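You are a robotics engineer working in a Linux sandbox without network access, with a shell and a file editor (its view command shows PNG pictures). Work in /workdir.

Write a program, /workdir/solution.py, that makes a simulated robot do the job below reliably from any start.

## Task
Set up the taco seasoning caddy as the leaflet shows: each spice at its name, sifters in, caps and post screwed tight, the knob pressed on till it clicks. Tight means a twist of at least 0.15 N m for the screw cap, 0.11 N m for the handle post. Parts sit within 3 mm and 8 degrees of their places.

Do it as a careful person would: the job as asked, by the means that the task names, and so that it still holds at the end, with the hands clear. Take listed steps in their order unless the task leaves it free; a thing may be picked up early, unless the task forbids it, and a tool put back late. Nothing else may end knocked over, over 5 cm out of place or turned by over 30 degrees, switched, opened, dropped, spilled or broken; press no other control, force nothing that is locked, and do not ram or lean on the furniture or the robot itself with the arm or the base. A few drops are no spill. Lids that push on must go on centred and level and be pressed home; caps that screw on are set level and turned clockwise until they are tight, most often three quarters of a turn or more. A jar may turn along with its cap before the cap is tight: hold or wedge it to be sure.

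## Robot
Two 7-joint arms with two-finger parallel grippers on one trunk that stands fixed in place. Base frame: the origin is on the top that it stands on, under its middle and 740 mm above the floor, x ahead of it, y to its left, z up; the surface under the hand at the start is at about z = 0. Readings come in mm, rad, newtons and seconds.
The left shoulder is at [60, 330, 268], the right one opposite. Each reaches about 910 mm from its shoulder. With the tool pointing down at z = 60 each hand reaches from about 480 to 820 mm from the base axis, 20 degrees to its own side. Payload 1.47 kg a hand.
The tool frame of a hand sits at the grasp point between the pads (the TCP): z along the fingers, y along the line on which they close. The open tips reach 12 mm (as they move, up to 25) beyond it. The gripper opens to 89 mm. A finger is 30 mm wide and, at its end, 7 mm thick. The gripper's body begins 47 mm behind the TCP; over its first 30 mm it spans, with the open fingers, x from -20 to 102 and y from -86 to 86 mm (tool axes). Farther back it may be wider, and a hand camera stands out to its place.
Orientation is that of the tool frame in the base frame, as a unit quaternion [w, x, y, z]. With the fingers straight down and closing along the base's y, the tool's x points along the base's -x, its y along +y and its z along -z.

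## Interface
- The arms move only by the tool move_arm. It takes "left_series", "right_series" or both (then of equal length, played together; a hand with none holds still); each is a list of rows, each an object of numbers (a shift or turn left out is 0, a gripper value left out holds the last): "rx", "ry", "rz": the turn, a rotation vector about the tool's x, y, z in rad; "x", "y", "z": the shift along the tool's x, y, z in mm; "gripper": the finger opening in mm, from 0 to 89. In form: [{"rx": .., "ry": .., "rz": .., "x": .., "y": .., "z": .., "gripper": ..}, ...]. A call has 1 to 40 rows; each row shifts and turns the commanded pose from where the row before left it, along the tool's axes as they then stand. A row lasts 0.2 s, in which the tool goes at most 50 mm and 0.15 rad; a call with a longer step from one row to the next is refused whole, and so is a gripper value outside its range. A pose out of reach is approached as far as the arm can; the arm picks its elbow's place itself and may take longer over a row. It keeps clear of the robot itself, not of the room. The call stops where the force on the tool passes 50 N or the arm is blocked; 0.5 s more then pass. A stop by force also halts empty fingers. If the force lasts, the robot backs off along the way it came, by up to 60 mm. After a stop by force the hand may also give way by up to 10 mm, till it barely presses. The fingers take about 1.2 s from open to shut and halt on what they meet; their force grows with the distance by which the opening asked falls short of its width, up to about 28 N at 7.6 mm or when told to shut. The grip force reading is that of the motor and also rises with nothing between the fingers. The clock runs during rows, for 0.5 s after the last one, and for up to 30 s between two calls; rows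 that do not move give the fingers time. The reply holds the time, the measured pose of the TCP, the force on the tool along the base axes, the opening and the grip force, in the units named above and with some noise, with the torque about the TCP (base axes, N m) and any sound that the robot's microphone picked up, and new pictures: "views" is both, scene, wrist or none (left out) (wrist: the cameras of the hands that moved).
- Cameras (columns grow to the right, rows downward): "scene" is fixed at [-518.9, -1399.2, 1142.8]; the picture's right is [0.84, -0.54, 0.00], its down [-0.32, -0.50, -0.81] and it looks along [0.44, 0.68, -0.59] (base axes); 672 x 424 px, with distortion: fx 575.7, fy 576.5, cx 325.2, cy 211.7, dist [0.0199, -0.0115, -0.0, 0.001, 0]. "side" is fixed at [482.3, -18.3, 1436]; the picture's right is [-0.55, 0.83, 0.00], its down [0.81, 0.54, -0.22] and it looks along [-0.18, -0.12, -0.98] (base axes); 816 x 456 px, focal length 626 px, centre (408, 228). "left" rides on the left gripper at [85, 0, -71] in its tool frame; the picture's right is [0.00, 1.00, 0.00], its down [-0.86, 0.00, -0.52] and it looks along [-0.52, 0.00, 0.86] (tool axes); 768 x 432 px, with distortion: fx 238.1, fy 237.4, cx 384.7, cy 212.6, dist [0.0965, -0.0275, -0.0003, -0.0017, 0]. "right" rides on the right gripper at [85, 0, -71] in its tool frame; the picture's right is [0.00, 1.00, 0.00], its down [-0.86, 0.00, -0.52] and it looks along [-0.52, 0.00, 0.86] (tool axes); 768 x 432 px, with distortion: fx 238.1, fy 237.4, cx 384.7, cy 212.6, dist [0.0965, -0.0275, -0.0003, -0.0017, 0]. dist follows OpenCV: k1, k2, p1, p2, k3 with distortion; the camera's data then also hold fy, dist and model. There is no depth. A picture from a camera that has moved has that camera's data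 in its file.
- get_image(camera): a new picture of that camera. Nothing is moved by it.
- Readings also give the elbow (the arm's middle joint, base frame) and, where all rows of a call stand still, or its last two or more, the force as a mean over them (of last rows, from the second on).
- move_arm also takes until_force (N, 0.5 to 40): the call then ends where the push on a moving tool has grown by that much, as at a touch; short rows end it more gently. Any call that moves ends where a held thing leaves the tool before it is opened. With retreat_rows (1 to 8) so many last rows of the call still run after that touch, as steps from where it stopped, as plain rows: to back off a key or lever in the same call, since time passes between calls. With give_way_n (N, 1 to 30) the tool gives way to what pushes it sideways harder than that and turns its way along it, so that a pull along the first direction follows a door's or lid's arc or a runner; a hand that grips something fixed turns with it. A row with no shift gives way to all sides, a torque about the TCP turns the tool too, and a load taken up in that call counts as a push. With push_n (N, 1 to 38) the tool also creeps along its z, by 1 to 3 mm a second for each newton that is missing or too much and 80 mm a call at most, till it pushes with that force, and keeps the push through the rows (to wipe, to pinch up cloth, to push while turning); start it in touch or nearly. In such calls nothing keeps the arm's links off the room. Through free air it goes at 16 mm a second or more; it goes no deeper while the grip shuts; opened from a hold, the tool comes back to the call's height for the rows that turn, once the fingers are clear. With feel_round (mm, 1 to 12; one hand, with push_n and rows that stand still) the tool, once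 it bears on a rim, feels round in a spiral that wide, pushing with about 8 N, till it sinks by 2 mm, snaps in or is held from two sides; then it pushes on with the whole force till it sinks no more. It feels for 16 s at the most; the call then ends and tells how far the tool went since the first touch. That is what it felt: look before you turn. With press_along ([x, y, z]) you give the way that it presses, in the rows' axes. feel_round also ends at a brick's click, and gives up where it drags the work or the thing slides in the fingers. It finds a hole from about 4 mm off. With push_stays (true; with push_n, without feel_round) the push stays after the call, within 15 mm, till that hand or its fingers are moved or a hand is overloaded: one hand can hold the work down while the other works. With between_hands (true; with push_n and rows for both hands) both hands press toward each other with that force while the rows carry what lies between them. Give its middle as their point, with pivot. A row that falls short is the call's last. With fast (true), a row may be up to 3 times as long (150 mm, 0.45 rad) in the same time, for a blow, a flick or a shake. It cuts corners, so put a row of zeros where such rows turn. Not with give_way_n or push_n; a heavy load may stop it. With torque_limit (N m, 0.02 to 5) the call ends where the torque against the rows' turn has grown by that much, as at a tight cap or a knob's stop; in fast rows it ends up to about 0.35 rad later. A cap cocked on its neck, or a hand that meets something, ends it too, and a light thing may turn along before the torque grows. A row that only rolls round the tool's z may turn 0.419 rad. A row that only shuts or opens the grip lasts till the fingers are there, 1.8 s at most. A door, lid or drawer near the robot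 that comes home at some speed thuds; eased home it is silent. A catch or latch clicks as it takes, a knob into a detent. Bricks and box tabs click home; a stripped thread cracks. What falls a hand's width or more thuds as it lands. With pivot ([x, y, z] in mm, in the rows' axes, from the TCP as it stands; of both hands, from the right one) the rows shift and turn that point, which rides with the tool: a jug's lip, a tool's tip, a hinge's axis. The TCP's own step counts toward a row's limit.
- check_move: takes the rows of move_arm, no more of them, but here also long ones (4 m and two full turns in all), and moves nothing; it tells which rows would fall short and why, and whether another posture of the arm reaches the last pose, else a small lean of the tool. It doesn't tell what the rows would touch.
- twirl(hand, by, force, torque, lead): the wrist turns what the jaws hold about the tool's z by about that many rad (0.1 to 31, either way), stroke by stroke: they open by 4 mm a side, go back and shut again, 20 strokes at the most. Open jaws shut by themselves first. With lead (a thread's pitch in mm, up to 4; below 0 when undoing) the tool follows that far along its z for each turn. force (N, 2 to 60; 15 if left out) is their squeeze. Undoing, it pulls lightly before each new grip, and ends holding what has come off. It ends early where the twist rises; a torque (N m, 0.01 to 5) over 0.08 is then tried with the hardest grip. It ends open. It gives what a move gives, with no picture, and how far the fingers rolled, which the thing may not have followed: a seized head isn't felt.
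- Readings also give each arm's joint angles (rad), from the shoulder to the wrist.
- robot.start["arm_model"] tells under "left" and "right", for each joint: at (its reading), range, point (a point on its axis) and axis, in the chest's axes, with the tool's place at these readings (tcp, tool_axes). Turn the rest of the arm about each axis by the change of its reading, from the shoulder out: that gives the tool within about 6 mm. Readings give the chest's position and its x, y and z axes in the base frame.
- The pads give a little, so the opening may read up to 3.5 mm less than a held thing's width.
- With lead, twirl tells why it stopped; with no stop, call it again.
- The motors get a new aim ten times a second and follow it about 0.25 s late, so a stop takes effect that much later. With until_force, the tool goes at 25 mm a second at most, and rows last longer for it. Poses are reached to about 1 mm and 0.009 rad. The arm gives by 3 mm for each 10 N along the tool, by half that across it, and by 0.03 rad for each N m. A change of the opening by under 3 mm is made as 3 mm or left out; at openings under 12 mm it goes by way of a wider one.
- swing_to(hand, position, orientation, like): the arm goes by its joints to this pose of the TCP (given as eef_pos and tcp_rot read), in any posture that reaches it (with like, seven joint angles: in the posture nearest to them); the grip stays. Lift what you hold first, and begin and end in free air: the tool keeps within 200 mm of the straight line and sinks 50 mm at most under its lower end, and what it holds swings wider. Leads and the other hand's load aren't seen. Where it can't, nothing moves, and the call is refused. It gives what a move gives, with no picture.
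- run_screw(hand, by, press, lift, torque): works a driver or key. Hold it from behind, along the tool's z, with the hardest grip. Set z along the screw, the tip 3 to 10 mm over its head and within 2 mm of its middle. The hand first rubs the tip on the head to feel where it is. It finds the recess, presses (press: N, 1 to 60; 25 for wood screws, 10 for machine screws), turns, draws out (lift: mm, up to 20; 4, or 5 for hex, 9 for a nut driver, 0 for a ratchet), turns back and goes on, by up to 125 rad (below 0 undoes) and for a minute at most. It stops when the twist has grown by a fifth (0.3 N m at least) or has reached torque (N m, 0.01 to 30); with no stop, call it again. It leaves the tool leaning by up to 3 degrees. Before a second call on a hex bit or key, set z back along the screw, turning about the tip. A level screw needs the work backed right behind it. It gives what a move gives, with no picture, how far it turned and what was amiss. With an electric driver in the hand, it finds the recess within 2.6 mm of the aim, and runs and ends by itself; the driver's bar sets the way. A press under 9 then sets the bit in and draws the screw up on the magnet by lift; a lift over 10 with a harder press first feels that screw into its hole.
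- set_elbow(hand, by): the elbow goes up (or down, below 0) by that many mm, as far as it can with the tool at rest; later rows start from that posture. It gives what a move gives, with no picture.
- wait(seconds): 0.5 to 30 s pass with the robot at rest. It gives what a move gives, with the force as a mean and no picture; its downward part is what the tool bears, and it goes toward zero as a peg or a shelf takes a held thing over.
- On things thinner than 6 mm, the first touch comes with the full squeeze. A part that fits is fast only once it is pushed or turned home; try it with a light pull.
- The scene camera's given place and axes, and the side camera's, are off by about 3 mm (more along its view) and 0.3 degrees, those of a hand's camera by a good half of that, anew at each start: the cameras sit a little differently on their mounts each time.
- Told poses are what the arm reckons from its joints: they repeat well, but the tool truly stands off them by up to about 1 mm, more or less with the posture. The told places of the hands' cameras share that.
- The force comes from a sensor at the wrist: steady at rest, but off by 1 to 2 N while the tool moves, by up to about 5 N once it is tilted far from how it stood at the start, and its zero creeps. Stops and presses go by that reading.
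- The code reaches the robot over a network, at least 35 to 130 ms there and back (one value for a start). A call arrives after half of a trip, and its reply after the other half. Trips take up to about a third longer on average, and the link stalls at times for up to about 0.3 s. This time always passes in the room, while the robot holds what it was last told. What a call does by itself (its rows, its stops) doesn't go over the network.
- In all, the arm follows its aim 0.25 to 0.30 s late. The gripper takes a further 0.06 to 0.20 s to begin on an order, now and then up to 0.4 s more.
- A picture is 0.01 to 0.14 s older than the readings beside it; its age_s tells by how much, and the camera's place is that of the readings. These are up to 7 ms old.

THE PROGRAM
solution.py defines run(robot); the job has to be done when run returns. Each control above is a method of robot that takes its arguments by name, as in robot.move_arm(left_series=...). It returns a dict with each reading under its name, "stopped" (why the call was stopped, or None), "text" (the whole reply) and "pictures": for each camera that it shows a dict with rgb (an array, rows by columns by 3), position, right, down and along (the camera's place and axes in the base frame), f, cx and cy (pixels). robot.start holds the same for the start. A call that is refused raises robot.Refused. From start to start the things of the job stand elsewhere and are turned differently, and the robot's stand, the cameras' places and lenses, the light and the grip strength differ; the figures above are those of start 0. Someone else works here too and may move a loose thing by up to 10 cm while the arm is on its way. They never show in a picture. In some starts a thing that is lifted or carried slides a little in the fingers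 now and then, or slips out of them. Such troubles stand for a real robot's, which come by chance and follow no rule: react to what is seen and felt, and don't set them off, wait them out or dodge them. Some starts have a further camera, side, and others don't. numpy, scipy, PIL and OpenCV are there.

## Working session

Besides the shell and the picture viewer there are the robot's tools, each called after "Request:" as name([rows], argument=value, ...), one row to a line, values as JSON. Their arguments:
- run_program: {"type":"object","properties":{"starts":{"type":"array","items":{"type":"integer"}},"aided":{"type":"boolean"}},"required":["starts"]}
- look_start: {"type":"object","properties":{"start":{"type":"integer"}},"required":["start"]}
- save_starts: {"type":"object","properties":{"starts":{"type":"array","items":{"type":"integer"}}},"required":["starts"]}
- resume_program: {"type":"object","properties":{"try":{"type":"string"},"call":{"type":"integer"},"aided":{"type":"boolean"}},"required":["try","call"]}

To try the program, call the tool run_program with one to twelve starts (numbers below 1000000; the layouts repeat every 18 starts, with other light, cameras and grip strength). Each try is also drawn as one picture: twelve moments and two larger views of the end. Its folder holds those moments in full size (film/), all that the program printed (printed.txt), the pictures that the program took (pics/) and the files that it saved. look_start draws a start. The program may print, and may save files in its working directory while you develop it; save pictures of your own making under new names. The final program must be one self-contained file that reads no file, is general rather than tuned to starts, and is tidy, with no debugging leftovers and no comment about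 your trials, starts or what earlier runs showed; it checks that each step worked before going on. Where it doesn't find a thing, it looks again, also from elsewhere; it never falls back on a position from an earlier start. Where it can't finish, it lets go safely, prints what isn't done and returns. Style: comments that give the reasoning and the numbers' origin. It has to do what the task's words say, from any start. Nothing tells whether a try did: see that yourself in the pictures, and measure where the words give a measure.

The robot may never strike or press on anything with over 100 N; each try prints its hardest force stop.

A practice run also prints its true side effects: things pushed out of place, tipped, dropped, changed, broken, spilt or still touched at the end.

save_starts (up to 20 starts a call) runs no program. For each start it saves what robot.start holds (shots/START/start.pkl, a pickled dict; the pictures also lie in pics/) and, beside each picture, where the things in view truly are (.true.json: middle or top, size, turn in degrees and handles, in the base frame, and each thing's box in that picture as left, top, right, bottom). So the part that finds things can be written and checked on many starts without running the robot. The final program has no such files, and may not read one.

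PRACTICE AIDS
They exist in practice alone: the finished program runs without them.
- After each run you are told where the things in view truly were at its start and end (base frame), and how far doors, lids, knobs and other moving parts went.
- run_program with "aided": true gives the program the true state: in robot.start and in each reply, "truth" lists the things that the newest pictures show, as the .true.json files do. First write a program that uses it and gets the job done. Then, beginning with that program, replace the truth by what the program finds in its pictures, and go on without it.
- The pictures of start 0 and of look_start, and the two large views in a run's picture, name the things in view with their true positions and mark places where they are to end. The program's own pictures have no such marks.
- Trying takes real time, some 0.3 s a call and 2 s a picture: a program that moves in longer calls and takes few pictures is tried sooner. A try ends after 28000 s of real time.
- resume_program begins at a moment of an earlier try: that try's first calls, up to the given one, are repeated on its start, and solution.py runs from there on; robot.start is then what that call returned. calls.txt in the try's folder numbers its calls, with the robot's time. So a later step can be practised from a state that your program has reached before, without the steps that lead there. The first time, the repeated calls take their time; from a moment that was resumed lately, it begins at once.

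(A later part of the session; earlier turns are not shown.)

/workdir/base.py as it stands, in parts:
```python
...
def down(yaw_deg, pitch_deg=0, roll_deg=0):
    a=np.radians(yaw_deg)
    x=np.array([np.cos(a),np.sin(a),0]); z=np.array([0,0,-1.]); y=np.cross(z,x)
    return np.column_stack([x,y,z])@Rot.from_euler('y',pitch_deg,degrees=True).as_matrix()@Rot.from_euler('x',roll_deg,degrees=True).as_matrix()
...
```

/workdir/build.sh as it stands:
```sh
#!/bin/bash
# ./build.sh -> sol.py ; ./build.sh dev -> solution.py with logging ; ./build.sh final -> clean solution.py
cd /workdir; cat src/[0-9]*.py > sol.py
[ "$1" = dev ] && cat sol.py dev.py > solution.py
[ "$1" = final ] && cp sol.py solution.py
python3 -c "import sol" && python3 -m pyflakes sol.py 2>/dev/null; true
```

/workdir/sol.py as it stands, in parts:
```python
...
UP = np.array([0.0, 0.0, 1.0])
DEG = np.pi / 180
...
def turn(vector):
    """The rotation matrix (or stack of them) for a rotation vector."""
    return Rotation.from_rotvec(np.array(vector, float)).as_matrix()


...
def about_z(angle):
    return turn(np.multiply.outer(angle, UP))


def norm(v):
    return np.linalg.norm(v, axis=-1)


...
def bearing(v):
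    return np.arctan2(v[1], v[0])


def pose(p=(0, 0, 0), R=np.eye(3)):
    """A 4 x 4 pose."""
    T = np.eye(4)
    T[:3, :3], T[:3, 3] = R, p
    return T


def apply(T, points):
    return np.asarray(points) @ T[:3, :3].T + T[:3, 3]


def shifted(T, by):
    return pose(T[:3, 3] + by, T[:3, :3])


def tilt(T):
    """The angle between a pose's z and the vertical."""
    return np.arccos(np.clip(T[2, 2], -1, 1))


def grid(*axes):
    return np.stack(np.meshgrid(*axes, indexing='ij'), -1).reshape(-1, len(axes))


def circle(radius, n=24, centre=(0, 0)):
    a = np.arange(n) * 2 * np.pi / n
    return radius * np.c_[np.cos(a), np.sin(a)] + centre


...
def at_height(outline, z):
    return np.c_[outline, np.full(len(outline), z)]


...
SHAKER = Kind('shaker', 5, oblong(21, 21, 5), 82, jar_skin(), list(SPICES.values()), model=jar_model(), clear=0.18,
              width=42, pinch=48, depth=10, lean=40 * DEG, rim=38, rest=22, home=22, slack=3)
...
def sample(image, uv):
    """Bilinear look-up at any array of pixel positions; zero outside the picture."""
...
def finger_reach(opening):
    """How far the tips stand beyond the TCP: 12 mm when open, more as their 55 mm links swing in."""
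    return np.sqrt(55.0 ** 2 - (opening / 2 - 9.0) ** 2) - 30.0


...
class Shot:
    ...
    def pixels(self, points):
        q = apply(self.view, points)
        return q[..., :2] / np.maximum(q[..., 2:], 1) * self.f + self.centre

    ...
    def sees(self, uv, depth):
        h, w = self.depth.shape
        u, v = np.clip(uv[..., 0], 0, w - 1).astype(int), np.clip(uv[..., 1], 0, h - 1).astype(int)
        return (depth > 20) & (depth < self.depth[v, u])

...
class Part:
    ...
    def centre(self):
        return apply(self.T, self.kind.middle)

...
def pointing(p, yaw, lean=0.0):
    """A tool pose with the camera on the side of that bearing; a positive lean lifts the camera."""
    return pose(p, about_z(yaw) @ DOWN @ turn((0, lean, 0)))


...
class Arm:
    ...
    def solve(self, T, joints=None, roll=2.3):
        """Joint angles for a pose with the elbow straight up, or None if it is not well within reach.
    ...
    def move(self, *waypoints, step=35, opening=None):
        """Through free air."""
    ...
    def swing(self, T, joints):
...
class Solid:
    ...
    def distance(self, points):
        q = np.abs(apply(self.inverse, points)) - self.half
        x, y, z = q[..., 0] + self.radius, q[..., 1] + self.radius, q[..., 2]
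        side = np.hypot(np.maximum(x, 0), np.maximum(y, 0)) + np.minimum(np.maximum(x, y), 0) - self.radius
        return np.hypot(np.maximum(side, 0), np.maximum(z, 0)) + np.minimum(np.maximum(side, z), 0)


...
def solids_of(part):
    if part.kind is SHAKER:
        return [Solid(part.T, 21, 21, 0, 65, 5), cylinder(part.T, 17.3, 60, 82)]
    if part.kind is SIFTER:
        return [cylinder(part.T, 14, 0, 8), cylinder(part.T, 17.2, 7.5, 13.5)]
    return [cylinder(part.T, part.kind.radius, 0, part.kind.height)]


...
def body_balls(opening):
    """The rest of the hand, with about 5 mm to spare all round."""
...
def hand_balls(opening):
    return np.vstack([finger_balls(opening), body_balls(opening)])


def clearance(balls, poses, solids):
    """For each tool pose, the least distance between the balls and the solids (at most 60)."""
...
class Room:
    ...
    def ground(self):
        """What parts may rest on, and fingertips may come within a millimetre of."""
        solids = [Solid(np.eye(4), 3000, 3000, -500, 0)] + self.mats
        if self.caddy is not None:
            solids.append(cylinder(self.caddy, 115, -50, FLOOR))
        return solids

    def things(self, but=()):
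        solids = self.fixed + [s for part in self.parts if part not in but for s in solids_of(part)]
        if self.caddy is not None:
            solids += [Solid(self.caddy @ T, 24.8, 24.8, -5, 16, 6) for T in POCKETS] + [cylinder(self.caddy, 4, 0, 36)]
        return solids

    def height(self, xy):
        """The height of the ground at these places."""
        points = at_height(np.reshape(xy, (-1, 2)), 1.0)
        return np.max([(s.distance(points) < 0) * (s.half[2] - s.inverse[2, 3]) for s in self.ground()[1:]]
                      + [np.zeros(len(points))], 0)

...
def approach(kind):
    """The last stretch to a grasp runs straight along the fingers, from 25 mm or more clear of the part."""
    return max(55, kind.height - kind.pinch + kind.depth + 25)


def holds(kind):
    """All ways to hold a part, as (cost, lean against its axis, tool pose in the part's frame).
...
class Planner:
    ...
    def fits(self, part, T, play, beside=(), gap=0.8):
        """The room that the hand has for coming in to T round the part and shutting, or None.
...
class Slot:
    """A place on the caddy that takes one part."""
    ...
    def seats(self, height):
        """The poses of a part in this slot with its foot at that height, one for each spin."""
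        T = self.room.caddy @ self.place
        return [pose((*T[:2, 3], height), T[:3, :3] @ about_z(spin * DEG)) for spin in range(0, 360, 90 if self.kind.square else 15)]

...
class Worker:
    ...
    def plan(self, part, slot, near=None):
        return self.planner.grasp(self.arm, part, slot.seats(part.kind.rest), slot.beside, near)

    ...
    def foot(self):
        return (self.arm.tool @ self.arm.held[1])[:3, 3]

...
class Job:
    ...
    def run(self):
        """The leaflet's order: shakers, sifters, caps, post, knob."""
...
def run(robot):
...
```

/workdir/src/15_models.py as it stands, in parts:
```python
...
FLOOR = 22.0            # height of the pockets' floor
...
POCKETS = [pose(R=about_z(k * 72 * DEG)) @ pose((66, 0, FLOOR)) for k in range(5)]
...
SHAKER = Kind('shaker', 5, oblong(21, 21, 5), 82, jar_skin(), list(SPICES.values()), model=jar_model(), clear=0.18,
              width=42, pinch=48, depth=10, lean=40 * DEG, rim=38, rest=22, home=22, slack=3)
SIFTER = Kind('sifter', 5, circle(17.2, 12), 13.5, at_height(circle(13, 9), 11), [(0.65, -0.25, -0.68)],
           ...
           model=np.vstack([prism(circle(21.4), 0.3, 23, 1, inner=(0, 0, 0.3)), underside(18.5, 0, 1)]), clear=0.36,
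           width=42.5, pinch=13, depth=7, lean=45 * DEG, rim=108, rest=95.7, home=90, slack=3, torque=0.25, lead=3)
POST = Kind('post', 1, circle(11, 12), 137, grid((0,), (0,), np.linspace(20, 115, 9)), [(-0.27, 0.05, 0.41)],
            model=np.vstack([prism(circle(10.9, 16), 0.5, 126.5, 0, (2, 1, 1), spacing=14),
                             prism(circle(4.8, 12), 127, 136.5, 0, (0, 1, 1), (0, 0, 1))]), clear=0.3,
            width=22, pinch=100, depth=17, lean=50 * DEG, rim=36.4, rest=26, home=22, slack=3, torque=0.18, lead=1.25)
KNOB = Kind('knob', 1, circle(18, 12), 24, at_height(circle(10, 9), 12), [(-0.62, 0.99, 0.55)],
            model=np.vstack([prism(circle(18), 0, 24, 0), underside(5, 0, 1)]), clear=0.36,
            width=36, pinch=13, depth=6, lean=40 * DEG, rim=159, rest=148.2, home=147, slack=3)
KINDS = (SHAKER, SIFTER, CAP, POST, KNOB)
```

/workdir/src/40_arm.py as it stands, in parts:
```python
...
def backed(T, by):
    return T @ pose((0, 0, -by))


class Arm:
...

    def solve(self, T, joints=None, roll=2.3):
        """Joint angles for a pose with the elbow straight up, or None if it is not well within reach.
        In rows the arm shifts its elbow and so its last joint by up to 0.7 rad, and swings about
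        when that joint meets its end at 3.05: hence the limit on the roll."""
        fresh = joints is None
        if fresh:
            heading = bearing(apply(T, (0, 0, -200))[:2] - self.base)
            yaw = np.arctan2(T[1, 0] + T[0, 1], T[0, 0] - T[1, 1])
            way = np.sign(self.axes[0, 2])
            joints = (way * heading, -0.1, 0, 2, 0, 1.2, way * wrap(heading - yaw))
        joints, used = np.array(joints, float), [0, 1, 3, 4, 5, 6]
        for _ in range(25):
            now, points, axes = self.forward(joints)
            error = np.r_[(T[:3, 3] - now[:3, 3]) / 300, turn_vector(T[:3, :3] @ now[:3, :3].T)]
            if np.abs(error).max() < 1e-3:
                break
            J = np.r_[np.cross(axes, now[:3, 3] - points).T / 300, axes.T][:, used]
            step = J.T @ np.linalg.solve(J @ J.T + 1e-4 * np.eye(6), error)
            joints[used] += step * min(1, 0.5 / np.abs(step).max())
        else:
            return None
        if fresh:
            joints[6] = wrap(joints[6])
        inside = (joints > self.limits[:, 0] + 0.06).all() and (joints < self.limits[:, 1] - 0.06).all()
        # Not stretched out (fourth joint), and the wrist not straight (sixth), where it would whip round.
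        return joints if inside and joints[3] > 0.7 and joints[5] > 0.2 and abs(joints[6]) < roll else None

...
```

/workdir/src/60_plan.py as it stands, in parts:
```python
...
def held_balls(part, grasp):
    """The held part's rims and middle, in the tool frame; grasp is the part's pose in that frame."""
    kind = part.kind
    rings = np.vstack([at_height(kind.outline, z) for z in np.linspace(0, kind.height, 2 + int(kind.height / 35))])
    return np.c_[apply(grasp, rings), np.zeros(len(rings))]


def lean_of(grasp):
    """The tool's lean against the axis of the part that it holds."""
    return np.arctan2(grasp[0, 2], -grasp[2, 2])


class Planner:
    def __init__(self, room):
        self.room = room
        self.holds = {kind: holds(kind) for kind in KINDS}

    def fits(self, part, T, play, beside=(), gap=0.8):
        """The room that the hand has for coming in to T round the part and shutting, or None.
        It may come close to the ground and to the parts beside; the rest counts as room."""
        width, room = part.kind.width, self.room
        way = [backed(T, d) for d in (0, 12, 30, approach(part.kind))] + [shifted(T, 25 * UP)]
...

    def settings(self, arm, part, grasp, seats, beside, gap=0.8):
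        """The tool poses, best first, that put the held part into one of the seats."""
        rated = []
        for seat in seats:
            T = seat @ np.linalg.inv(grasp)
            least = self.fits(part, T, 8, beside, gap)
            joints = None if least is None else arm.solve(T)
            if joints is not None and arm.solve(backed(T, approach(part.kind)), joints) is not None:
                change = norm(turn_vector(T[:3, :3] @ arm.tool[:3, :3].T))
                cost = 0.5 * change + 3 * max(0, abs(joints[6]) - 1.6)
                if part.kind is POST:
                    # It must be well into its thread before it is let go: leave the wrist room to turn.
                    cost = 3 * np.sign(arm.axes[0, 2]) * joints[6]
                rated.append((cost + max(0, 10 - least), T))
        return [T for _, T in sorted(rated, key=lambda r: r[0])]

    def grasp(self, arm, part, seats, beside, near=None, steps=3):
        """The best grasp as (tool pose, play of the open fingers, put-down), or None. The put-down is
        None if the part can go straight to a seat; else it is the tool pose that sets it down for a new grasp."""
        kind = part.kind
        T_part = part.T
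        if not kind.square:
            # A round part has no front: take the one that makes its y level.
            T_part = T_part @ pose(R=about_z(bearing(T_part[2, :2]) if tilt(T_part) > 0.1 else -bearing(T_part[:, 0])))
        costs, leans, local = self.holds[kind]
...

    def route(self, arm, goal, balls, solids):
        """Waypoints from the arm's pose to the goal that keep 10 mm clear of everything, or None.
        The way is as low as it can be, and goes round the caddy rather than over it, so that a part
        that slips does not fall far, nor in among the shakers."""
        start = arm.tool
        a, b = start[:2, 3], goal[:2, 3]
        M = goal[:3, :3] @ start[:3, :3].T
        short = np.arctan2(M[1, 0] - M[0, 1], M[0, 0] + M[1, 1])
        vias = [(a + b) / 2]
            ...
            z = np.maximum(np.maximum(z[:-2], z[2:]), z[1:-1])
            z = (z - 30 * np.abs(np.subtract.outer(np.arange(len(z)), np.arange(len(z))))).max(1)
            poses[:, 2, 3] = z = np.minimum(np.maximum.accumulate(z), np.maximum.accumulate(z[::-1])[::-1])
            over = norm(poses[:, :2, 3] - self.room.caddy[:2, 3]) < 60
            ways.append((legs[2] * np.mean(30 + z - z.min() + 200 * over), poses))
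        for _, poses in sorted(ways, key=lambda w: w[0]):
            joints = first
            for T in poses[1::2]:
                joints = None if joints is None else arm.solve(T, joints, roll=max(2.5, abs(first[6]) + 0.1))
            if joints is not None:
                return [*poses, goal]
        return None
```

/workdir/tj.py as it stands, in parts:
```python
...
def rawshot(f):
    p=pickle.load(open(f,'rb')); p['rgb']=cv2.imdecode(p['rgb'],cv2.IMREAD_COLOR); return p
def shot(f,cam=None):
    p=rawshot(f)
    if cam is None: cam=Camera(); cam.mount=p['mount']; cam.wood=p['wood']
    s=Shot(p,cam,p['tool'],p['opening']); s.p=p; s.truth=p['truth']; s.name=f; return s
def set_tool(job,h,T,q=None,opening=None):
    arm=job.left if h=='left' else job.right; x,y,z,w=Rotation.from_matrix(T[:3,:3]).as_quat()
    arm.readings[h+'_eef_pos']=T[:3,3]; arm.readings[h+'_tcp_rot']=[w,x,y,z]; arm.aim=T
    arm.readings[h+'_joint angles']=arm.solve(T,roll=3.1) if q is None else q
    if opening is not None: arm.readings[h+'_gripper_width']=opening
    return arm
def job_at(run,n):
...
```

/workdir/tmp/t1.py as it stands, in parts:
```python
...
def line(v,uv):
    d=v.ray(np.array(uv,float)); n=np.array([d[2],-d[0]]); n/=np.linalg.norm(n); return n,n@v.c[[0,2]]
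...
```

```bash
cd /workdir && cat > devexp.py <<'EOF'
def _real_run(robot):
    job=Job(robot); arm=job.left
    np.set_printoptions(precision=2)
    job.right.move(pointing((340,-450,280),bearing(job.right.aim[:,0])))
    arm.move(pointing((340,450,280),bearing(arm.aim[:,0])))
    print(arm.limits.T)
    h=35*DEG
    for d in (400,480):
      for off in (0,8,16,30,50,80,110):
        p=np.r_[arm.base+d*np.array([np.cos(h),np.sin(h)]),170]
        T=pointing(p,h+off*DEG); arm.swing(T,arm.solve(T)); print('X',d,off,'start',arm.joints)
        try:
          for lean in (20,35,50,62,0):
            t=arm.readings['t']; arm.move(pointing(p,h+off*DEG,lean*DEG)); print('X   ',lean,arm.joints,round(arm.readings['t']-t,1),round(norm((arm.tool-pointing(p,0))[:3,3]),1))
        except Trouble as e: print('X  trouble',e,arm.joints)
EOF
./build.sh dev
```

```text
(no output)
```

Request:
run_program(starts=[6])

```text
start 6: the program ran to its end; ended at 132 s after 86 calls; force stops 0; side effects: none; picture: runs/017_start6/film.png
truly, at the start (base frame, mm): chilli shaker middle [364.0, 345.0, 48.0], turned -85.0 degrees; cumin shaker middle [178.0, 339.0, 41.0], turned -46.0 degrees; paprika shaker middle [282.0, 235.0, 48.0], turned 19.0 degrees; garlic shaker middle [166.0, 219.0, 41.0], turned 124.0 degrees; oregano shaker middle [450.0, 272.0, 48.0], turned 87.0 degrees; sifter insert middle [299.0, -203.0, 14.0], turned 50.0 degrees; sifter insert middle [175.0, -147.0, 7.0], turned 120.0 degrees; sifter insert middle [242.0, -289.0, 14.0], turned -4.0 degrees; sifter insert middle [300.0, -353.0, 14.0], turned 89.0 degrees; sifter insert middle [174.0, -228.0, 7.0], turned -26.0 degrees; screw cap middle [383.0, -190.0, 19.0], turned -90.0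 degrees; screw cap middle [383.0, -265.0, 19.0], turned -90.0 degrees; screw cap middle [407.0, -398.0, 15.0], turned 24.0 degrees; screw cap middle [448.0, -190.0, 19.0], turned -90.0 degrees; screw cap middle [474.0, -297.0, 19.0], turned -44.0 degrees; handle post middle [458.0, 345.0, 76.0], turned -93.0 degrees
truly, at the end (base frame, mm): chilli shaker middle [364.0, 345.0, 48.0], turned -85.0 degrees; cumin shaker middle [178.0, 339.0, 41.0], turned -46.0 degrees; paprika shaker middle [282.0, 235.0, 48.0], turned 19.0 degrees; garlic shaker middle [166.0, 219.0, 41.0], turned 124.0 degrees; oregano shaker middle [450.0, 272.0, 48.0], turned 87.0 degrees; sifter insert middle [299.0, -203.0, 14.0], turned 50.0 degrees; sifter insert middle [175.0, -147.0, 7.0], turned 120.0 degrees; sifter insert middle [242.0, -289.0, 14.0], turned -4.0 degrees; sifter insert middle [300.0, -353.0, 14.0], turned 89.0 degrees; sifter insert middle [174.0, -228.0, 7.0], turned -26.0 degrees; screw cap middle [383.0, -190.0, 19.0], turned -90.0 degrees; screw cap middle [383.0, -265.0, 19.0], turned -90.0 degrees; screw cap middle [407.0, -398.0, 15.0], turned 24.0 degrees; screw cap middle [448.0, -190.0, 19.0], turned -90.0 degrees; screw cap middle [474.0, -297.0, 19.0], turned -44.0 degrees; handle post middle [458.0, 345.0, 76.0], turned -93.0 degrees
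X    0 [-0.6   0.1  -0.01  2.09  0.    0.95  1.92] 3.1 1.3 | [86 132s] END cpu 1 real 118 pics 0 |  troubles 0
```

```bash
cd /workdir && grep -v '    \. ' runs/017_start6/log.txt | cut -c1-200
```

```text
[[-3.05 -2.02 -3.05 -0.05 -3.05 -1.66 -3.05]
 [ 3.05  2.06  3.05  3.16  3.05  3.11  3.05]]
X 400 0 start [-0.57 -0.16 -0.04  2.39 -0.01  0.91  0.01]
X    20 [-0.57 -0.36 -0.04  2.71 -0.03  0.44  0.02] 2.0 0.6
X    35 [-0.59 -0.41 -0.03  2.92 -0.05  0.03  0.04] 1.1 0.7
X    50 [-0.65 -0.28  0.02  3.06 -0.03 -0.51  0.02] 1.0 0.9
X    62 [-0.65  0.02  0.03  3.09 -0.01 -1.05 -0.  ] 1.1 0.2
X    0 [-0.55 -0.15 -0.06  2.38 -0.01  0.92  0.01] 2.4 0.5
X 400 8 start [-0.56 -0.15 -0.05  2.38 -0.01  0.92  0.14]
X    20 [-0.59 -0.36 -0.    2.7  -0.12  0.45  0.25] 1.2 0.7
X    35 [-0.76 -0.42  0.13  2.9  -0.29  0.05  0.41] 1.0 0.6
X    50 [-0.01 -0.5  -0.74  2.79 -2.18  0.31  2.  ] 2.3 0.9
X    62 [ 0.12 -0.59 -0.83  2.89 -2.55  0.57  2.31] 1.1 1.0
X    0 [ 0.38 -0.28 -0.96  2.38 -0.28  0.94  0.36] 2.3 1.2
X 400 16 start [-0.59 -0.15 -0.02  2.38 -0.    0.91  0.28]
X    20 [-0.63 -0.35  0.05  2.69 -0.19  0.48  0.46] 1.2 0.4
X    35 [-0.89 -0.43  0.27  2.88 -0.46  0.11  0.73] 1.0 0.5
X    50 [-0.4  -0.41 -0.26  2.79 -2.03  0.28  2.13] 2.2 0.5
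X    62 [-0.28 -0.43 -0.28  2.87 -2.35  0.54  2.5 ] 1.0 0.9
X    0 [ 0.05 -0.2  -0.65  2.39 -0.14  0.92  0.4 ] 2.4 0.5
X 400 30 start [-0.61 -0.16 -0.01  2.39  0.    0.91  0.52]
X    20 [-0.66 -0.33  0.11  2.65 -0.3   0.55  0.83] 1.2 0.5
X    35 [-0.9  -0.42  0.35  2.8  -0.71  0.28  1.23] 1.0 0.6
X    50 [-1.51 -0.69  0.93  2.85 -1.21 -0.06  1.87] 1.2 0.9
X    62 [-1.74 -1.23  1.27  2.93 -0.98 -0.42  2.03] 1.0 0.6
X    0 [-0.52 -0.16 -0.09  2.39 -0.02  0.91  0.54] 2.5 0.5
X 400 50 start [-0.54 -0.16 -0.07  2.39 -0.01  0.91  0.89]
X    20 [-0.64 -0.28  0.14  2.57 -0.41  0.68  1.28] 1.2 0.7
X    35 [-0.74 -0.32  0.31  2.66 -0.79  0.62  1.67] 1.0 0.5
X    50 [-0.81 -0.3   0.5   2.69 -1.17  0.71  2.1 ] 1.1 0.3
X    62 [-0.83 -0.23  0.64  2.69 -1.39  0.91  2.4 ] 1.0 0.2
X    0 [-0.58 -0.16 -0.03  2.39 -0.01  0.91  0.88] 2.2 0.7
X 400 80 start [-0.62 -0.16  0.01  2.39  0.    0.91  1.4 ]
X    20 [-0.61 -0.16  0.16  2.42 -0.41  0.92  1.82] 1.3 0.4
X    35 [-0.59 -0.1   0.27  2.4  -0.69  1.04  2.1 ] 1.2 0.4
X    50 [-0.54  0.01  0.35  2.35 -0.91  1.24  2.35] 1.0 0.6
X    62 [-0.47  0.13  0.38  2.32 -1.03  1.43  2.5 ] 1.0 0.6
X    0 [-0.61 -0.15  0.    2.39  0.    0.91  1.39] 2.3 0.5
X 400 110 start [-0.65 -0.16  0.04  2.39  0.01  0.91  1.92]
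X    20 [-0.61 -0.04  0.15  2.25 -0.34  1.12  2.25] 1.2 0.8
X    35 [-0.55  0.1   0.21  2.13 -0.52  1.34  2.43] 1.1 0.8
X    50 [-0.45  0.27  0.22  2.   -0.66  1.57  2.56] 1.8 1.2
X    62 [-0.38  0.41  0.21  1.91 -0.74  1.75  2.63] 1.0 0.2
X    0 [-0.64 -0.16  0.03  2.39  0.01  0.91  1.92] 3.1 1.0
X 480 0 start [-0.58  0.1  -0.03  2.1   0.01  0.95 -0.  ]
X    20 [-0.58 -0.08 -0.03  2.44 -0.01  0.43  0.01] 1.2 0.6
X    35 [-0.58 -0.13 -0.04  2.65 -0.02  0.01  0.02] 1.0 1.2
X    50 [-0.65 -0.02  0.04  2.79  0.   -0.51 -0.  ] 1.0 0.9
X    62 [-0.65  0.17  0.04  2.83  0.01 -0.94 -0.01] 1.1 0.8
X    0 [-0.59  0.1  -0.02  2.1  -0.    0.94  0.  ] 2.2 0.6
X 480 8 start [-0.58  0.1  -0.03  2.1   0.    0.95  0.14]
X    20 [-0.58 -0.08 -0.02  2.44 -0.13  0.45  0.26] 1.4 0.9
X    35 [-0.77 -0.12  0.09  2.62 -0.62  0.05  0.68] 1.2 1.4
X    50 [-2.08 -0.33  1.42  2.77 -0.32 -0.48  0.58] 1.6 0.8
X    62 [-2.4  -0.55  1.8   2.83 -0.14 -0.89  0.64] 1.1 1.0
X    0 [-0.86  0.1   0.26  2.1  -0.03  0.94  0.17] 2.4 0.6
X 480 16 start [-0.58  0.1  -0.03  2.1   0.01  0.95  0.27]
X    20 [-0.57 -0.07 -0.02  2.43 -0.23  0.46  0.49] 2.1 0.5
X    35 [-0.74 -0.11  0.07  2.56 -0.89  0.15  1.07] 1.0 0.8
X    50 [-0.97 -0.1   0.32  2.48 -2.14  0.19  2.33] 1.2 0.4
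X    62 [-0.88 -0.12  0.33  2.58 -2.48  0.46  2.73] 1.0 0.3
X    0 [-0.71  0.1   0.1   2.1  -0.01  0.95  0.29] 2.5 1.2
X 480 30 start [-0.69  0.1   0.08  2.1  -0.01  0.95  0.53]
X    20 [-0.66 -0.05  0.1   2.38 -0.35  0.55  0.84] 1.2 0.9
X    35 [-0.74 -0.1   0.16  2.5  -0.98  0.36  1.43] 1.0 0.9
X    50 [-0.77 -0.1   0.24  2.52 -1.67  0.44  2.12] 1.1 0.5
X    62 [-0.72 -0.09  0.29  2.57 -1.98  0.66  2.48] 1.0 0.2
X    0 [-0.67  0.1   0.06  2.1  -0.01  0.94  0.53] 2.2 0.8
X 480 50 start [-0.64  0.1   0.04  2.1  -0.01  0.94  0.88]
X    20 [-0.57 -0.01  0.06  2.3  -0.46  0.7   1.3 ] 1.2 0.7
X    35 [-0.55 -0.03  0.09  2.38 -0.92  0.67  1.74] 1.0 0.7
X    50 [-0.51 -0.01  0.15  2.42 -1.31  0.8   2.14] 1.1 0.9
X    62 [-0.46  0.04  0.19  2.44 -1.52  0.98  2.38] 1.1 0.6
X    0 [-0.61  0.1   0.    2.1   0.    0.95  0.88] 2.3 0.9
X 480 80 start [-0.58  0.1  -0.03  2.1   0.    0.95  1.39]
X    20 [-0.46  0.09 -0.01  2.13 -0.44  0.95  1.8 ] 1.2 0.3
X    35 [-0.37  0.14  0.01  2.12 -0.72  1.06  2.06] 1.2 0.1
X    50 [-0.28  0.23  0.02  2.09 -0.93  1.23  2.27] 1.0 0.3
X    62 [-0.2   0.32  0.02  2.06 -1.06  1.39  2.4 ] 1.0 0.6
X    0 [-0.56  0.1  -0.06  2.1   0.01  0.94  1.39] 2.4 0.5
X 480 110 start [-0.53  0.1  -0.09  2.1   0.01  0.94  1.91]
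X    20 [-0.5   0.21  0.02  1.95 -0.34  1.17  2.22] 1.2 1.1
X    35 [-0.39  0.34  0.02  1.81 -0.52  1.38  2.36] 1.0 1.1
X    50 [-0.29  0.49 -0.    1.68 -0.65  1.6   2.44] 1.9 1.4
X    62 [-0.21  0.62 -0.03  1.57 -0.73  1.76  2.46] 1.0 0.8
X    0 [-0.6   0.1  -0.01  2.09  0.    0.95  1.92] 3.1 1.3
[86 132s] END cpu 1 real 118 pics 0
```

```bash
cd /workdir && rm devexp.py
python3 - <<'EOF'
import re
p='src/40_arm.py'; s=open(p).read()
s=s.replace("def solve(self, T, joints=None, roll=2.3):","def solve(self, T, joints=None, roll=2.6):")
s=s.replace("""        In rows the arm shifts its elbow and so its last joint by up to 0.7 rad, and swings about
        when that joint meets its end at 3.05: hence the limit on the roll.\"\"\"""","""        In rows the arm shifts its elbow and so its last joint by some 0.4 rad, and swings about
        when that joint meets its end at 3.05: hence the limit on the roll.\"\"\"""")
s=s.replace("joints[5] > 0.2 and","joints[5] > 0.3 and")
open(p,'w').write(s)
EOF
./build.sh; cat > t10.py <<'EOF'
from tj import *
job,p=job_at('runs/016_start3',349); room=job.room; pl=job.workers[job.left].planner; arm=job.left
part=[q for q in room.parts if q.kind is SHAKER and q not in room.mounted][0]
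print(part.centre,part.T[:3,2].round(2), bearing(part.T[:,2])/DEG)
for d in (130,200,280,360,440,520,600):
  row=[]
  for lean in (-60,-45,-30,0,30,45,60,75):
    row.append(''.join('#' if arm.solve(pointing((60+d,330,45),y*DEG,lean*DEG)) is not None else '.' for y in range(-180,180,30)))
  print(d,' '.join(row))
costs,leans,local=pl.holds[SHAKER]; tools=part.T@local
slant=np.arccos(np.clip(-tools[:,2,2],-1,1))
ok=(slant<70*DEG)&(np.abs(tools[:,2,1])<0.2)
for arm in job.arms:
      res={}
      for i in np.flatnonzero(ok):
        T=tools[i]; r=res.setdefault(round(leans[i]/DEG),[0,0,0,0,0]); r[0]+=1
        g=clearance(hand_balls(42),T,room.ground())[0]>0.8; r[1]+=g
        f=g and pl.fits(part,T,8) is not None; r[2]+=f
        s=arm.solve(T); r[3]+= s is not None
        r[4]+= f and s is not None and arm.solve(backed(T,approach(SHAKER)),s) is not None
      print(arm.name,' '.join(f"{k}:{''.join(map(lambda v:str(int(v)),v[1:]))}" for k,v in sorted(res.items())))
EOF
time python3 t10.py
```

```text
[182.50595575 317.57397454  21.23616618] [-0.88 -0.48  0.02] -151.46623294007384
130 ..#########. ...#######.. ....#####... ............ ............ ............ ............ ............
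200 ..#########. ...#######.. ...#######.. ............ ...#.....#.. ............ ............ ............
280 ..#########. .########### ..#########. ..#########. ...##...##.. ............ ............ ............
360 .########### .########### ..#########. ..#########. ...##...##.. ............ ............ ............
440 .########### .########### ..#########. ..#########. ..###...###. ...##...##.. ............ ............
520 .####...#### .########### ..#########. ..#########. ..###...###. ..####.####. ..###...###. ..##.....##.
600 .###.....### .####...#### ..###...###. ..#########. ..###...###. ..####.####. ...##...##.. ...#.....#..
left -155:0080 -150:0080 -145:0080 -140:0080 -135:1181 -130:3383 -125:7787 -120:7787 -115:8855 -110:8300 -105:8000 -100:8000 -95:8000 -90:8000 -85:8000 -80:8000 -75:8000 -70:8000 -65:8000 -60:8000 -55:7000 -50:7000 -45:7000 -40:5000 -35:5000 -30:5000 -25:5000 -20:1000 20:0080 25:0020 30:0000 35:0000 40:1000 45:4000 50:7000 55:7000 60:8000 65:8000 70:8000 75:8000 80:8000 85:8000 90:8000 95:8000 100:8000 105:8000 110:8000 115:8300 120:7500 125:7500 130:7600 135:5500 140:5500 145:5500 150:5500 155:1100
right -155:0000 -150:0000 -145:0000 -140:0000 -135:1100 -130:3300 -125:7700 -120:7700 -115:8800 -110:8330 -105:8080 -100:8080 -95:8080 -90:8080 -85:8080 -80:8080 -75:8080 -70:8080 -65:8080 -60:8080 -55:7080 -50:7080 -45:7080 -40:5080 -35:5080 -30:5080 -25:5080 -20:1080 20:0080 25:0080 30:0080 35:0080 40:1080 45:4080 50:7080 55:7080 60:8080 65:8080 70:8080 75:8080 80:8080 85:8080 90:8080 95:8080 100:8080 105:8080 110:8030 115:8300 120:7500 125:7500 130:7600 135:5500 140:5500 145:5500 150:5500 155:1100
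real	0m4.789s
user	0m4.915s
sys	0m0.044s
```

```bash
cd /workdir && python3 - <<'EOF'
p='src/60_plan.py'; s=open(p).read()
a=s.index("    def grasp(self, arm, part"); b=s.index("    def route(self")
new='''    def grasp(self, arm, part, seats, beside, near=None):
        """The best grasp as (tool pose, play of the open fingers, put-down), or None. The put-down is
        None if the part can go straight to a seat; else it is the tool pose that sets it down for a new grasp."""
        kind, T_part = part.kind, part.T
        if not kind.square:
            # A round part has no front: take the one that makes its y level.
            T_part = T_part @ pose(R=about_z(bearing(T_part[2, :2]) if tilt(T_part) > 0.1 else -bearing(T_part[:, 0])))
        costs, leans, local = self.holds[kind]
        tools = T_part @ local
        slant = np.arccos(np.clip(-tools[:, 2, 2], -1, 1))
        direct = np.abs(leans) <= kind.lean + 0.01
        rights = np.any([can_set(leans - np.sign(leans) * tip) for tip in tips(kind) if tip < 45 * DEG], 0)
        costs = costs + 8 * np.abs(leans) + 2 * slant + 100 * ~direct + 100 * ~rights
        costs[(slant > 66 * DEG) | (~direct & (np.abs(tools[:, 2, 1]) > 0.2))] = np.inf
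        if near is not None:
            costs += 3 * np.arccos(np.clip((np.einsum('nij,ij->n', tools[:, :3, :3], near[:3, :3]) - 1) / 2, -1, 1))
        # The cheap test for the ground comes first, for all at once.
        left = np.flatnonzero(np.isfinite(costs))
        costs[left[clearance(hand_balls(kind.width), tools[left], self.room.ground()) < 0.8]] = np.inf
        under = [p for p in beside if norm(p.centre[:2] - part.centre[:2]) < 30]
        best, best_cost, reach, dead_ends = None, np.inf, {}, set()
        for i in np.argsort(costs):
            if costs[i] >= best_cost:
                break
            T, key = tools[i], tools[i, :3, :3].tobytes()
            if key not in reach:
                reach[key] = arm.solve(T)
            if reach[key] is None or leans[i] in dead_ends or clearance(body_balls(kind.width), T, solids_of(part))[0] < -3:
                continue
            rooms = [(self.fits(part, T, play, under), play) for play in (14, 8)]
            rated = [(0.7 * max(0, 10 - least) + 0.5 * (14 - play), play) for least, play in rooms if least is not None]
            if not rated:
                continue
            cost = costs[i] + min(rated)[0] + roll_cost(reach[key])
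            if cost >= best_cost or arm.solve(backed(T, approach(kind)), reach[key]) is None:
                continue
            grasp, rest = np.linalg.inv(local[i]), None
            if not (direct[i] and self.settings(arm, part, grasp, seats[::len(seats) // 4], beside)):
                cost += 100 * direct[i]
                if cost >= best_cost:
                    continue
                rest = self.put_down(arm, part, grasp, rights[i])
                if rest is None:
                    dead_ends.add(leans[i])
                    continue
            best, best_cost = (T, min(rated)[1], rest), cost
        return best

    def free_spots(self, arm, part):
        """Level places on the arm's side of the table with room all round, the best first."""
        places = self.room.places(np.array([400, arm.side * 200]), 200, 360, 25)
        places = places[arm.side * (places[:, 1] - self.room.caddy[1, 3]) > 130]
        ring = circle(part.kind.radius + max(12, part.kind.height / 2))
        level = np.ptp(self.room.height(places[:, None, :2] + ring).reshape(len(places), -1), axis=1) == 0
        space = np.min([s.distance(places + 10 * UP) for s in self.room.things([part])], 0)
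        # The hand can lean the most, both ways, at about 500 mm from the arm's foot.
        merit = np.minimum(space, 110) - 0.4 * np.abs(norm(places[:, :2] - arm.base) - 500)
        merit[~level | (space < norm(ring[0]) + 5)] = -np.inf
        spots = []
        while len(spots) < 4 and np.isfinite(merit).any():
            spots.append(places[merit.argmax()])
            merit[norm(places - spots[-1]) < 80] = -np.inf
        return spots

    def put_down(self, arm, part, grasp, upright=False):
        """A tool pose that sets the part on the table, as upright as the hand can manage, or None."""
        kind, lean = part.kind, lean_of(grasp)
        spots = self.free_spots(arm, part)
        for tip in tips(kind):
            slant = lean - np.sign(lean or 1) * tip
            if not can_set(slant) or (upright and tip > 45 * DEG):
                continue
            for spot in spots:
                rests = []
                for R in about_z(np.arange(0, 360, 20) * DEG) @ pointing((0, 0, 0), 0, slant)[:3, :3] @ grasp[:3, :3]:
                    rests.append(pose(spot - R @ kind.middle * (1, 1, 0) - UP * (kind.hull @ R[2]).min(), R))
                for T in self.settings(arm, part, grasp, rests, (), least_room=8):
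                    if tip != 90 * DEG or self.could_right(arm, part, T @ grasp):
                        return T
        return None

    def could_right(self, arm, part, T):
        """Whether a part that lay at T could be taken with the hand leaning 35 degrees over its top."""
        kind = part.kind
        tool = backed(pointing(apply(T, kind.pinch * UP), bearing(T[:, 2]), -35 * DEG), finger_reach(kind.width) - kind.depth)
        way = [tool, backed(tool, approach(kind))]
        return arm.solve(tool, roll=2) is not None and clearance(hand_balls(kind.width + 14), way, self.room.things([part])).min() > 15

'''
s=s[:a]+new+s[b:]
s=s.replace('''class Planner:
    def __init__''','''def tips(kind):
    """The tilts at which a part may be set down. Flat ones settle by themselves from up to 55 degrees."""
    return DEG * np.array((0, 90) if kind.height > 2 * kind.width / 1.5 else (0, 20, 40, 90, 180))


def can_set(lean):
    """Close to the table the hand can lean 45 degrees towards its camera and 60 away from it."""
    return (lean > -46 * DEG) & (lean < 61 * DEG)


def roll_cost(joints):
    return 3 * max(0, abs(joints[6]) - 1.6) + 10 * max(0, abs(joints[6]) - 2.3)


class Planner:
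    def __init__''')
s=s.replace("kind.height > 2 * kind.width / 1.5","kind.height > kind.width")
s=s.replace("def settings(self, arm, part, grasp, seats, beside, gap=0.8):","def settings(self, arm, part, grasp, seats, beside, gap=0.8, least_room=-np.inf):")
s=s.replace("""            least = self.fits(part, T, 8, beside, gap)
            joints = None if least is None else arm.solve(T)
""","""            least = self.fits(part, T, 8, beside, gap)
            joints = None if least is None or least < least_room else arm.solve(T)
""")
s=s.replace("cost = 0.5 * change + 3 * max(0, abs(joints[6]) - 1.6)","cost = 0.5 * change + roll_cost(joints)")
s=s.replace("""                if part.kind is POST:
                    # It must be well into its thread before it is let go: leave the wrist room to turn.
                    cost = 3 * np.sign(arm.axes[0, 2]) * joints[6]
""","""                if part.kind is POST and seat[2, 3] > FLOOR:
                    # It must be well into its thread before it is let go: leave the wrist room to turn.
                    cost = 3 * abs(joints[6] + 2.2 * np.sign(arm.axes[0, 2]))
""")
s=s.replace("roll=max(2.5, abs(first[6]) + 0.1)","roll=max(2.7, abs(first[6]) + 0.1)")
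open(p,'w').write(s)
p='src/15_models.py'; s=open(p).read()
s=s.replace("lean=40 * DEG, rim=38, rest=22, home=22, slack=3","lean=40 * DEG, rim=38, rest=22, home=22, slack=7")
s=s.replace("rest=95.7, home=90, slack=3","rest=95.7, home=90, slack=4")
s=s.replace("lean=50 * DEG, rim=36.4, rest=26, home=22, slack=3","lean=15 * DEG, rim=36.4, rest=26, home=22, slack=4")
s=s.replace("rest=148.2, home=147, slack=3","rest=148.2, home=147, slack=4")
open(p,'w').write(s)
EOF
./build.sh; cat > t10.py <<'EOF'
from tj import *
def show(pl): return None if pl is None else f"at {pl[0][:3,3].round()} yaw {bearing(pl[0][:,0])/DEG:.0f} slant {180-tilt(pl[0])/DEG:.0f} play {pl[1]}"
def chain(job,part,arm,slot,verbose=True):
    pl=job.workers[arm].planner; out=[]; tt=0
    for step in range(6):
        t=time.time(); plan=job.workers[arm].plan(part,slot); dt=time.time()-t; tt+=dt
        if plan is None: out.append(f'NONE({dt:.0f}s)'); return False,out,tt
        T,play,rest=plan; grasp=np.linalg.inv(T)@part.T
        set_tool(job,arm.name,shifted(T,25*UP))
        balls=np.vstack([hand_balls(part.kind.width),held_balls(part,grasp)])
        goals=[shifted(rest,20*UP)] if rest is not None else [shifted(g,(part.kind.rim+14-part.kind.rest)*UP) for g in pl.settings(arm,part,grasp,slot.seats(part.kind.rest),slot.beside,gap=-2)[:6]]
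        ok=any(pl.route(arm,g,balls,job.room.things([part])+job.room.ground()) for g in goals)
        out.append(f"L{lean_of(grasp)/DEG:.0f} sl{180-tilt(T)/DEG:.0f} j7={arm.solve(T)[6]:.1f}"+('' if ok else ' NOROUTE')+(f" ->{rest[:2,3].round()} tip{tilt(rest@grasp)/DEG:.0f} j7={arm.solve(rest)[6]:.1f}" if rest is not None else ' IN')+f' ({dt:.1f}s)')
        if not ok: return False,out,tt
        if rest is None: return True,out,tt
        part.T=rest@grasp
        if tilt(part.T)<0.8: part.T=pose((*part.centre[:2],job.room.height(part.centre[:2])[0]),about_z(bearing(part.T[:,1])))
    return False,out,tt
if __name__=='__main__':
  for run,n in (('runs/016_start0',120),('runs/016_start8',120),('runs/016_start3',349)):
    job,p=job_at(run,n); room=job.room
    part=[q for q in room.parts if q.kind is SHAKER and q not in room.mounted][0]
    k=min(range(5),key=lambda k:-min(norm((room.caddy@POCKETS[k])[:2,3]-q.centre[:2]) for q in room.parts if q is not part and q.kind is SHAKER))
    print(run,chain(job,part,job.left,Slot(room,SHAKER,'x',POCKETS[k])))
EOF
time python3 t10.py
```

```text
runs/016_start0 (False, ['L100 sl12 j7=0.5 ->[526. 520.] tip90 j7=1.3 (0.6s)', 'L50 sl40 j7=0.6 NOROUTE ->[517. 522.] tip0 j7=-2.5 (0.1s)'], 0.705594539642334)
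runs/016_start8 (True, ['L75 sl13 j7=0.3 ->[523. 505.] tip90 j7=-1.6 (0.2s)', 'L50 sl40 j7=-0.8 ->[517. 522.] tip0 j7=-2.5 (0.3s)', 'L0 sl0 j7=-1.1 IN (0.0s)'], 0.49520421028137207)
runs/016_start3 (True, ['L-115 sl26 j7=0.2 ->[526. 514.] tip90 j7=1.0 (0.2s)', 'L-40 sl50 j7=2.5 IN (0.1s)'], 0.25415563583374023)
real	0m5.689s
user	0m5.791s
sys	0m0.072s
```

```bash
cd /workdir && cat > t11.py <<'EOF'
from t10 import *
job,p=job_at('runs/016_start0',120); room=job.room; arm=job.left; pl=job.workers[arm].planner
part=[q for q in room.parts if q.kind is SHAKER and q not in room.mounted][0]
slot=Slot(room,SHAKER,'x',POCKETS[2]); print(chain(job,part,arm,slot))
T,play,rest=job.workers[arm].plan(part,slot); grasp=np.linalg.inv(T)@part.T
old=arm.solve
def solve(T,j=None,roll=2.6):
    r=old(T,j,roll); print(T[:3,3].round(),round(bearing(T[:,1])/DEG),round(180-tilt(T)/DEG),None if r is None else r.round(2)); return r
arm.solve=solve
pl.route(arm,shifted(rest,20*UP),np.vstack([hand_balls(42),held_balls(part,grasp)]),room.things([part])+room.ground())
EOF
python3 t11.py
```

```text
(False, ['L100 sl12 j7=0.5 ->[526. 520.] tip90 j7=1.3 (0.6s)', 'L50 sl40 j7=0.6 NOROUTE ->[517. 522.] tip0 j7=-2.5 (0.1s)'], 0.7269198894500732)
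[528. 531.  56.] -10 40 [-0.62  0.74  0.    1.54  0.47  1.42  0.57]
[527. 505.  77.] 10 50 [-0.04  0.46  0.    2.04 -1.02  1.1   2.42]
[528. 529.  56.] -9 34 [-0.59  0.65  0.    1.65  0.45  1.29  0.61]
[528. 525.  64.] -6 22 [-0.52  0.5   0.    1.85  0.36  1.05  0.73]
[527. 522.  72.] -3 10 [-0.44  0.39  0.    2.    0.2   0.85  0.93]
[527. 518.  80.] -1 2 [-0.37  0.31  0.    2.1  -0.05  0.71  1.22]
[527. 515.  80.] 2 14 [-0.31  0.29  0.    2.16 -0.39  0.67  1.6 ]
[527. 512.  80.] 5 26 [-0.23  0.31  0.    2.15 -0.7   0.74  1.96]
[527. 508.  80.] 7 38 [-0.13  0.36  0.    2.11 -0.9   0.9   2.23]
[527. 505.  77.] 10 50 [-0.04  0.46  0.    2.04 -1.02  1.1   2.42]
```

View /workdir/tmp/a.png

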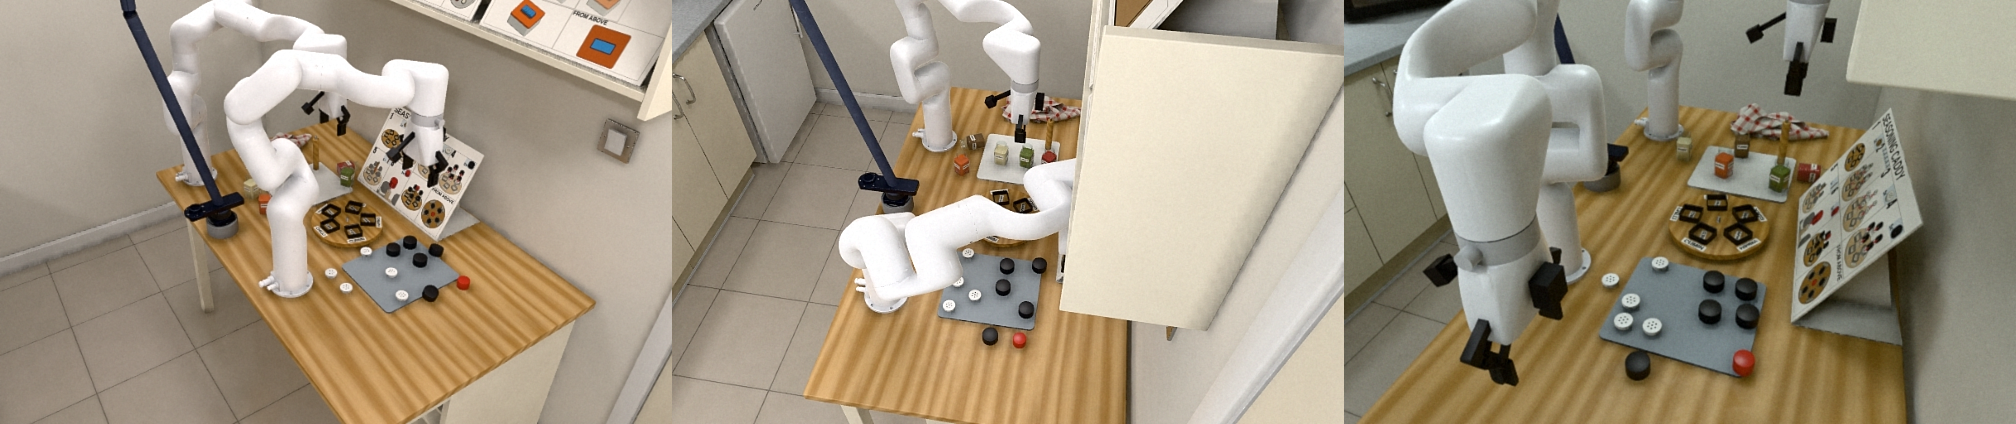

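```bash
cd /workdir && cat > t11.py <<'EOF'
from tj import *
tiles=[]
for run in ('016_start0','016_start3','016_start8','016_start5','016_start7','014_start4'):
    fs=sorted(glob.glob(f'runs/{run}/s[0-9]*.pkl')); last=rawshot(fs[20]); shots=[shot(f) for f in fs[:10]]
    xs=np.arange(760,-60,-3.); ys=np.arange(900,-900,-3.); P=at_height(grid(xs,ys),0)
    best=np.full(len(P),1e9); im=np.zeros((len(P),3),np.uint8)
    for s in shots:
        uv=s.pixels(P); ok=s.sees(uv,50)&(uv[:,0]>0)&(uv[:,0]<767); d=norm(P-s.eye); u=ok&(d<best); best[u]=d[u]; im[u]=sample(s.rgb,uv)[u]
    im=im.reshape(len(xs),len(ys),3)[:,:,::-1].copy()
    for y in range(-800,801,200): cv2.line(im,(int((900-y)/3),0),(int((900-y)/3),8),(0,255,0)); cv2.putText(im,str(y),(int((900-y)/3)-12,20),0,0.35,(0,255,0))
    for x in range(0,701,200): cv2.putText(im,str(x),(0,int((760-x)/3)),0,0.35,(0,255,0))
    tiles.append(im)
cv2.imwrite('tmp/a.png',np.vstack([np.hstack(tiles[i:i+2]) for i in (0,2,4)]))
EOF
python3 t11.py
```

```text
(no output)
```

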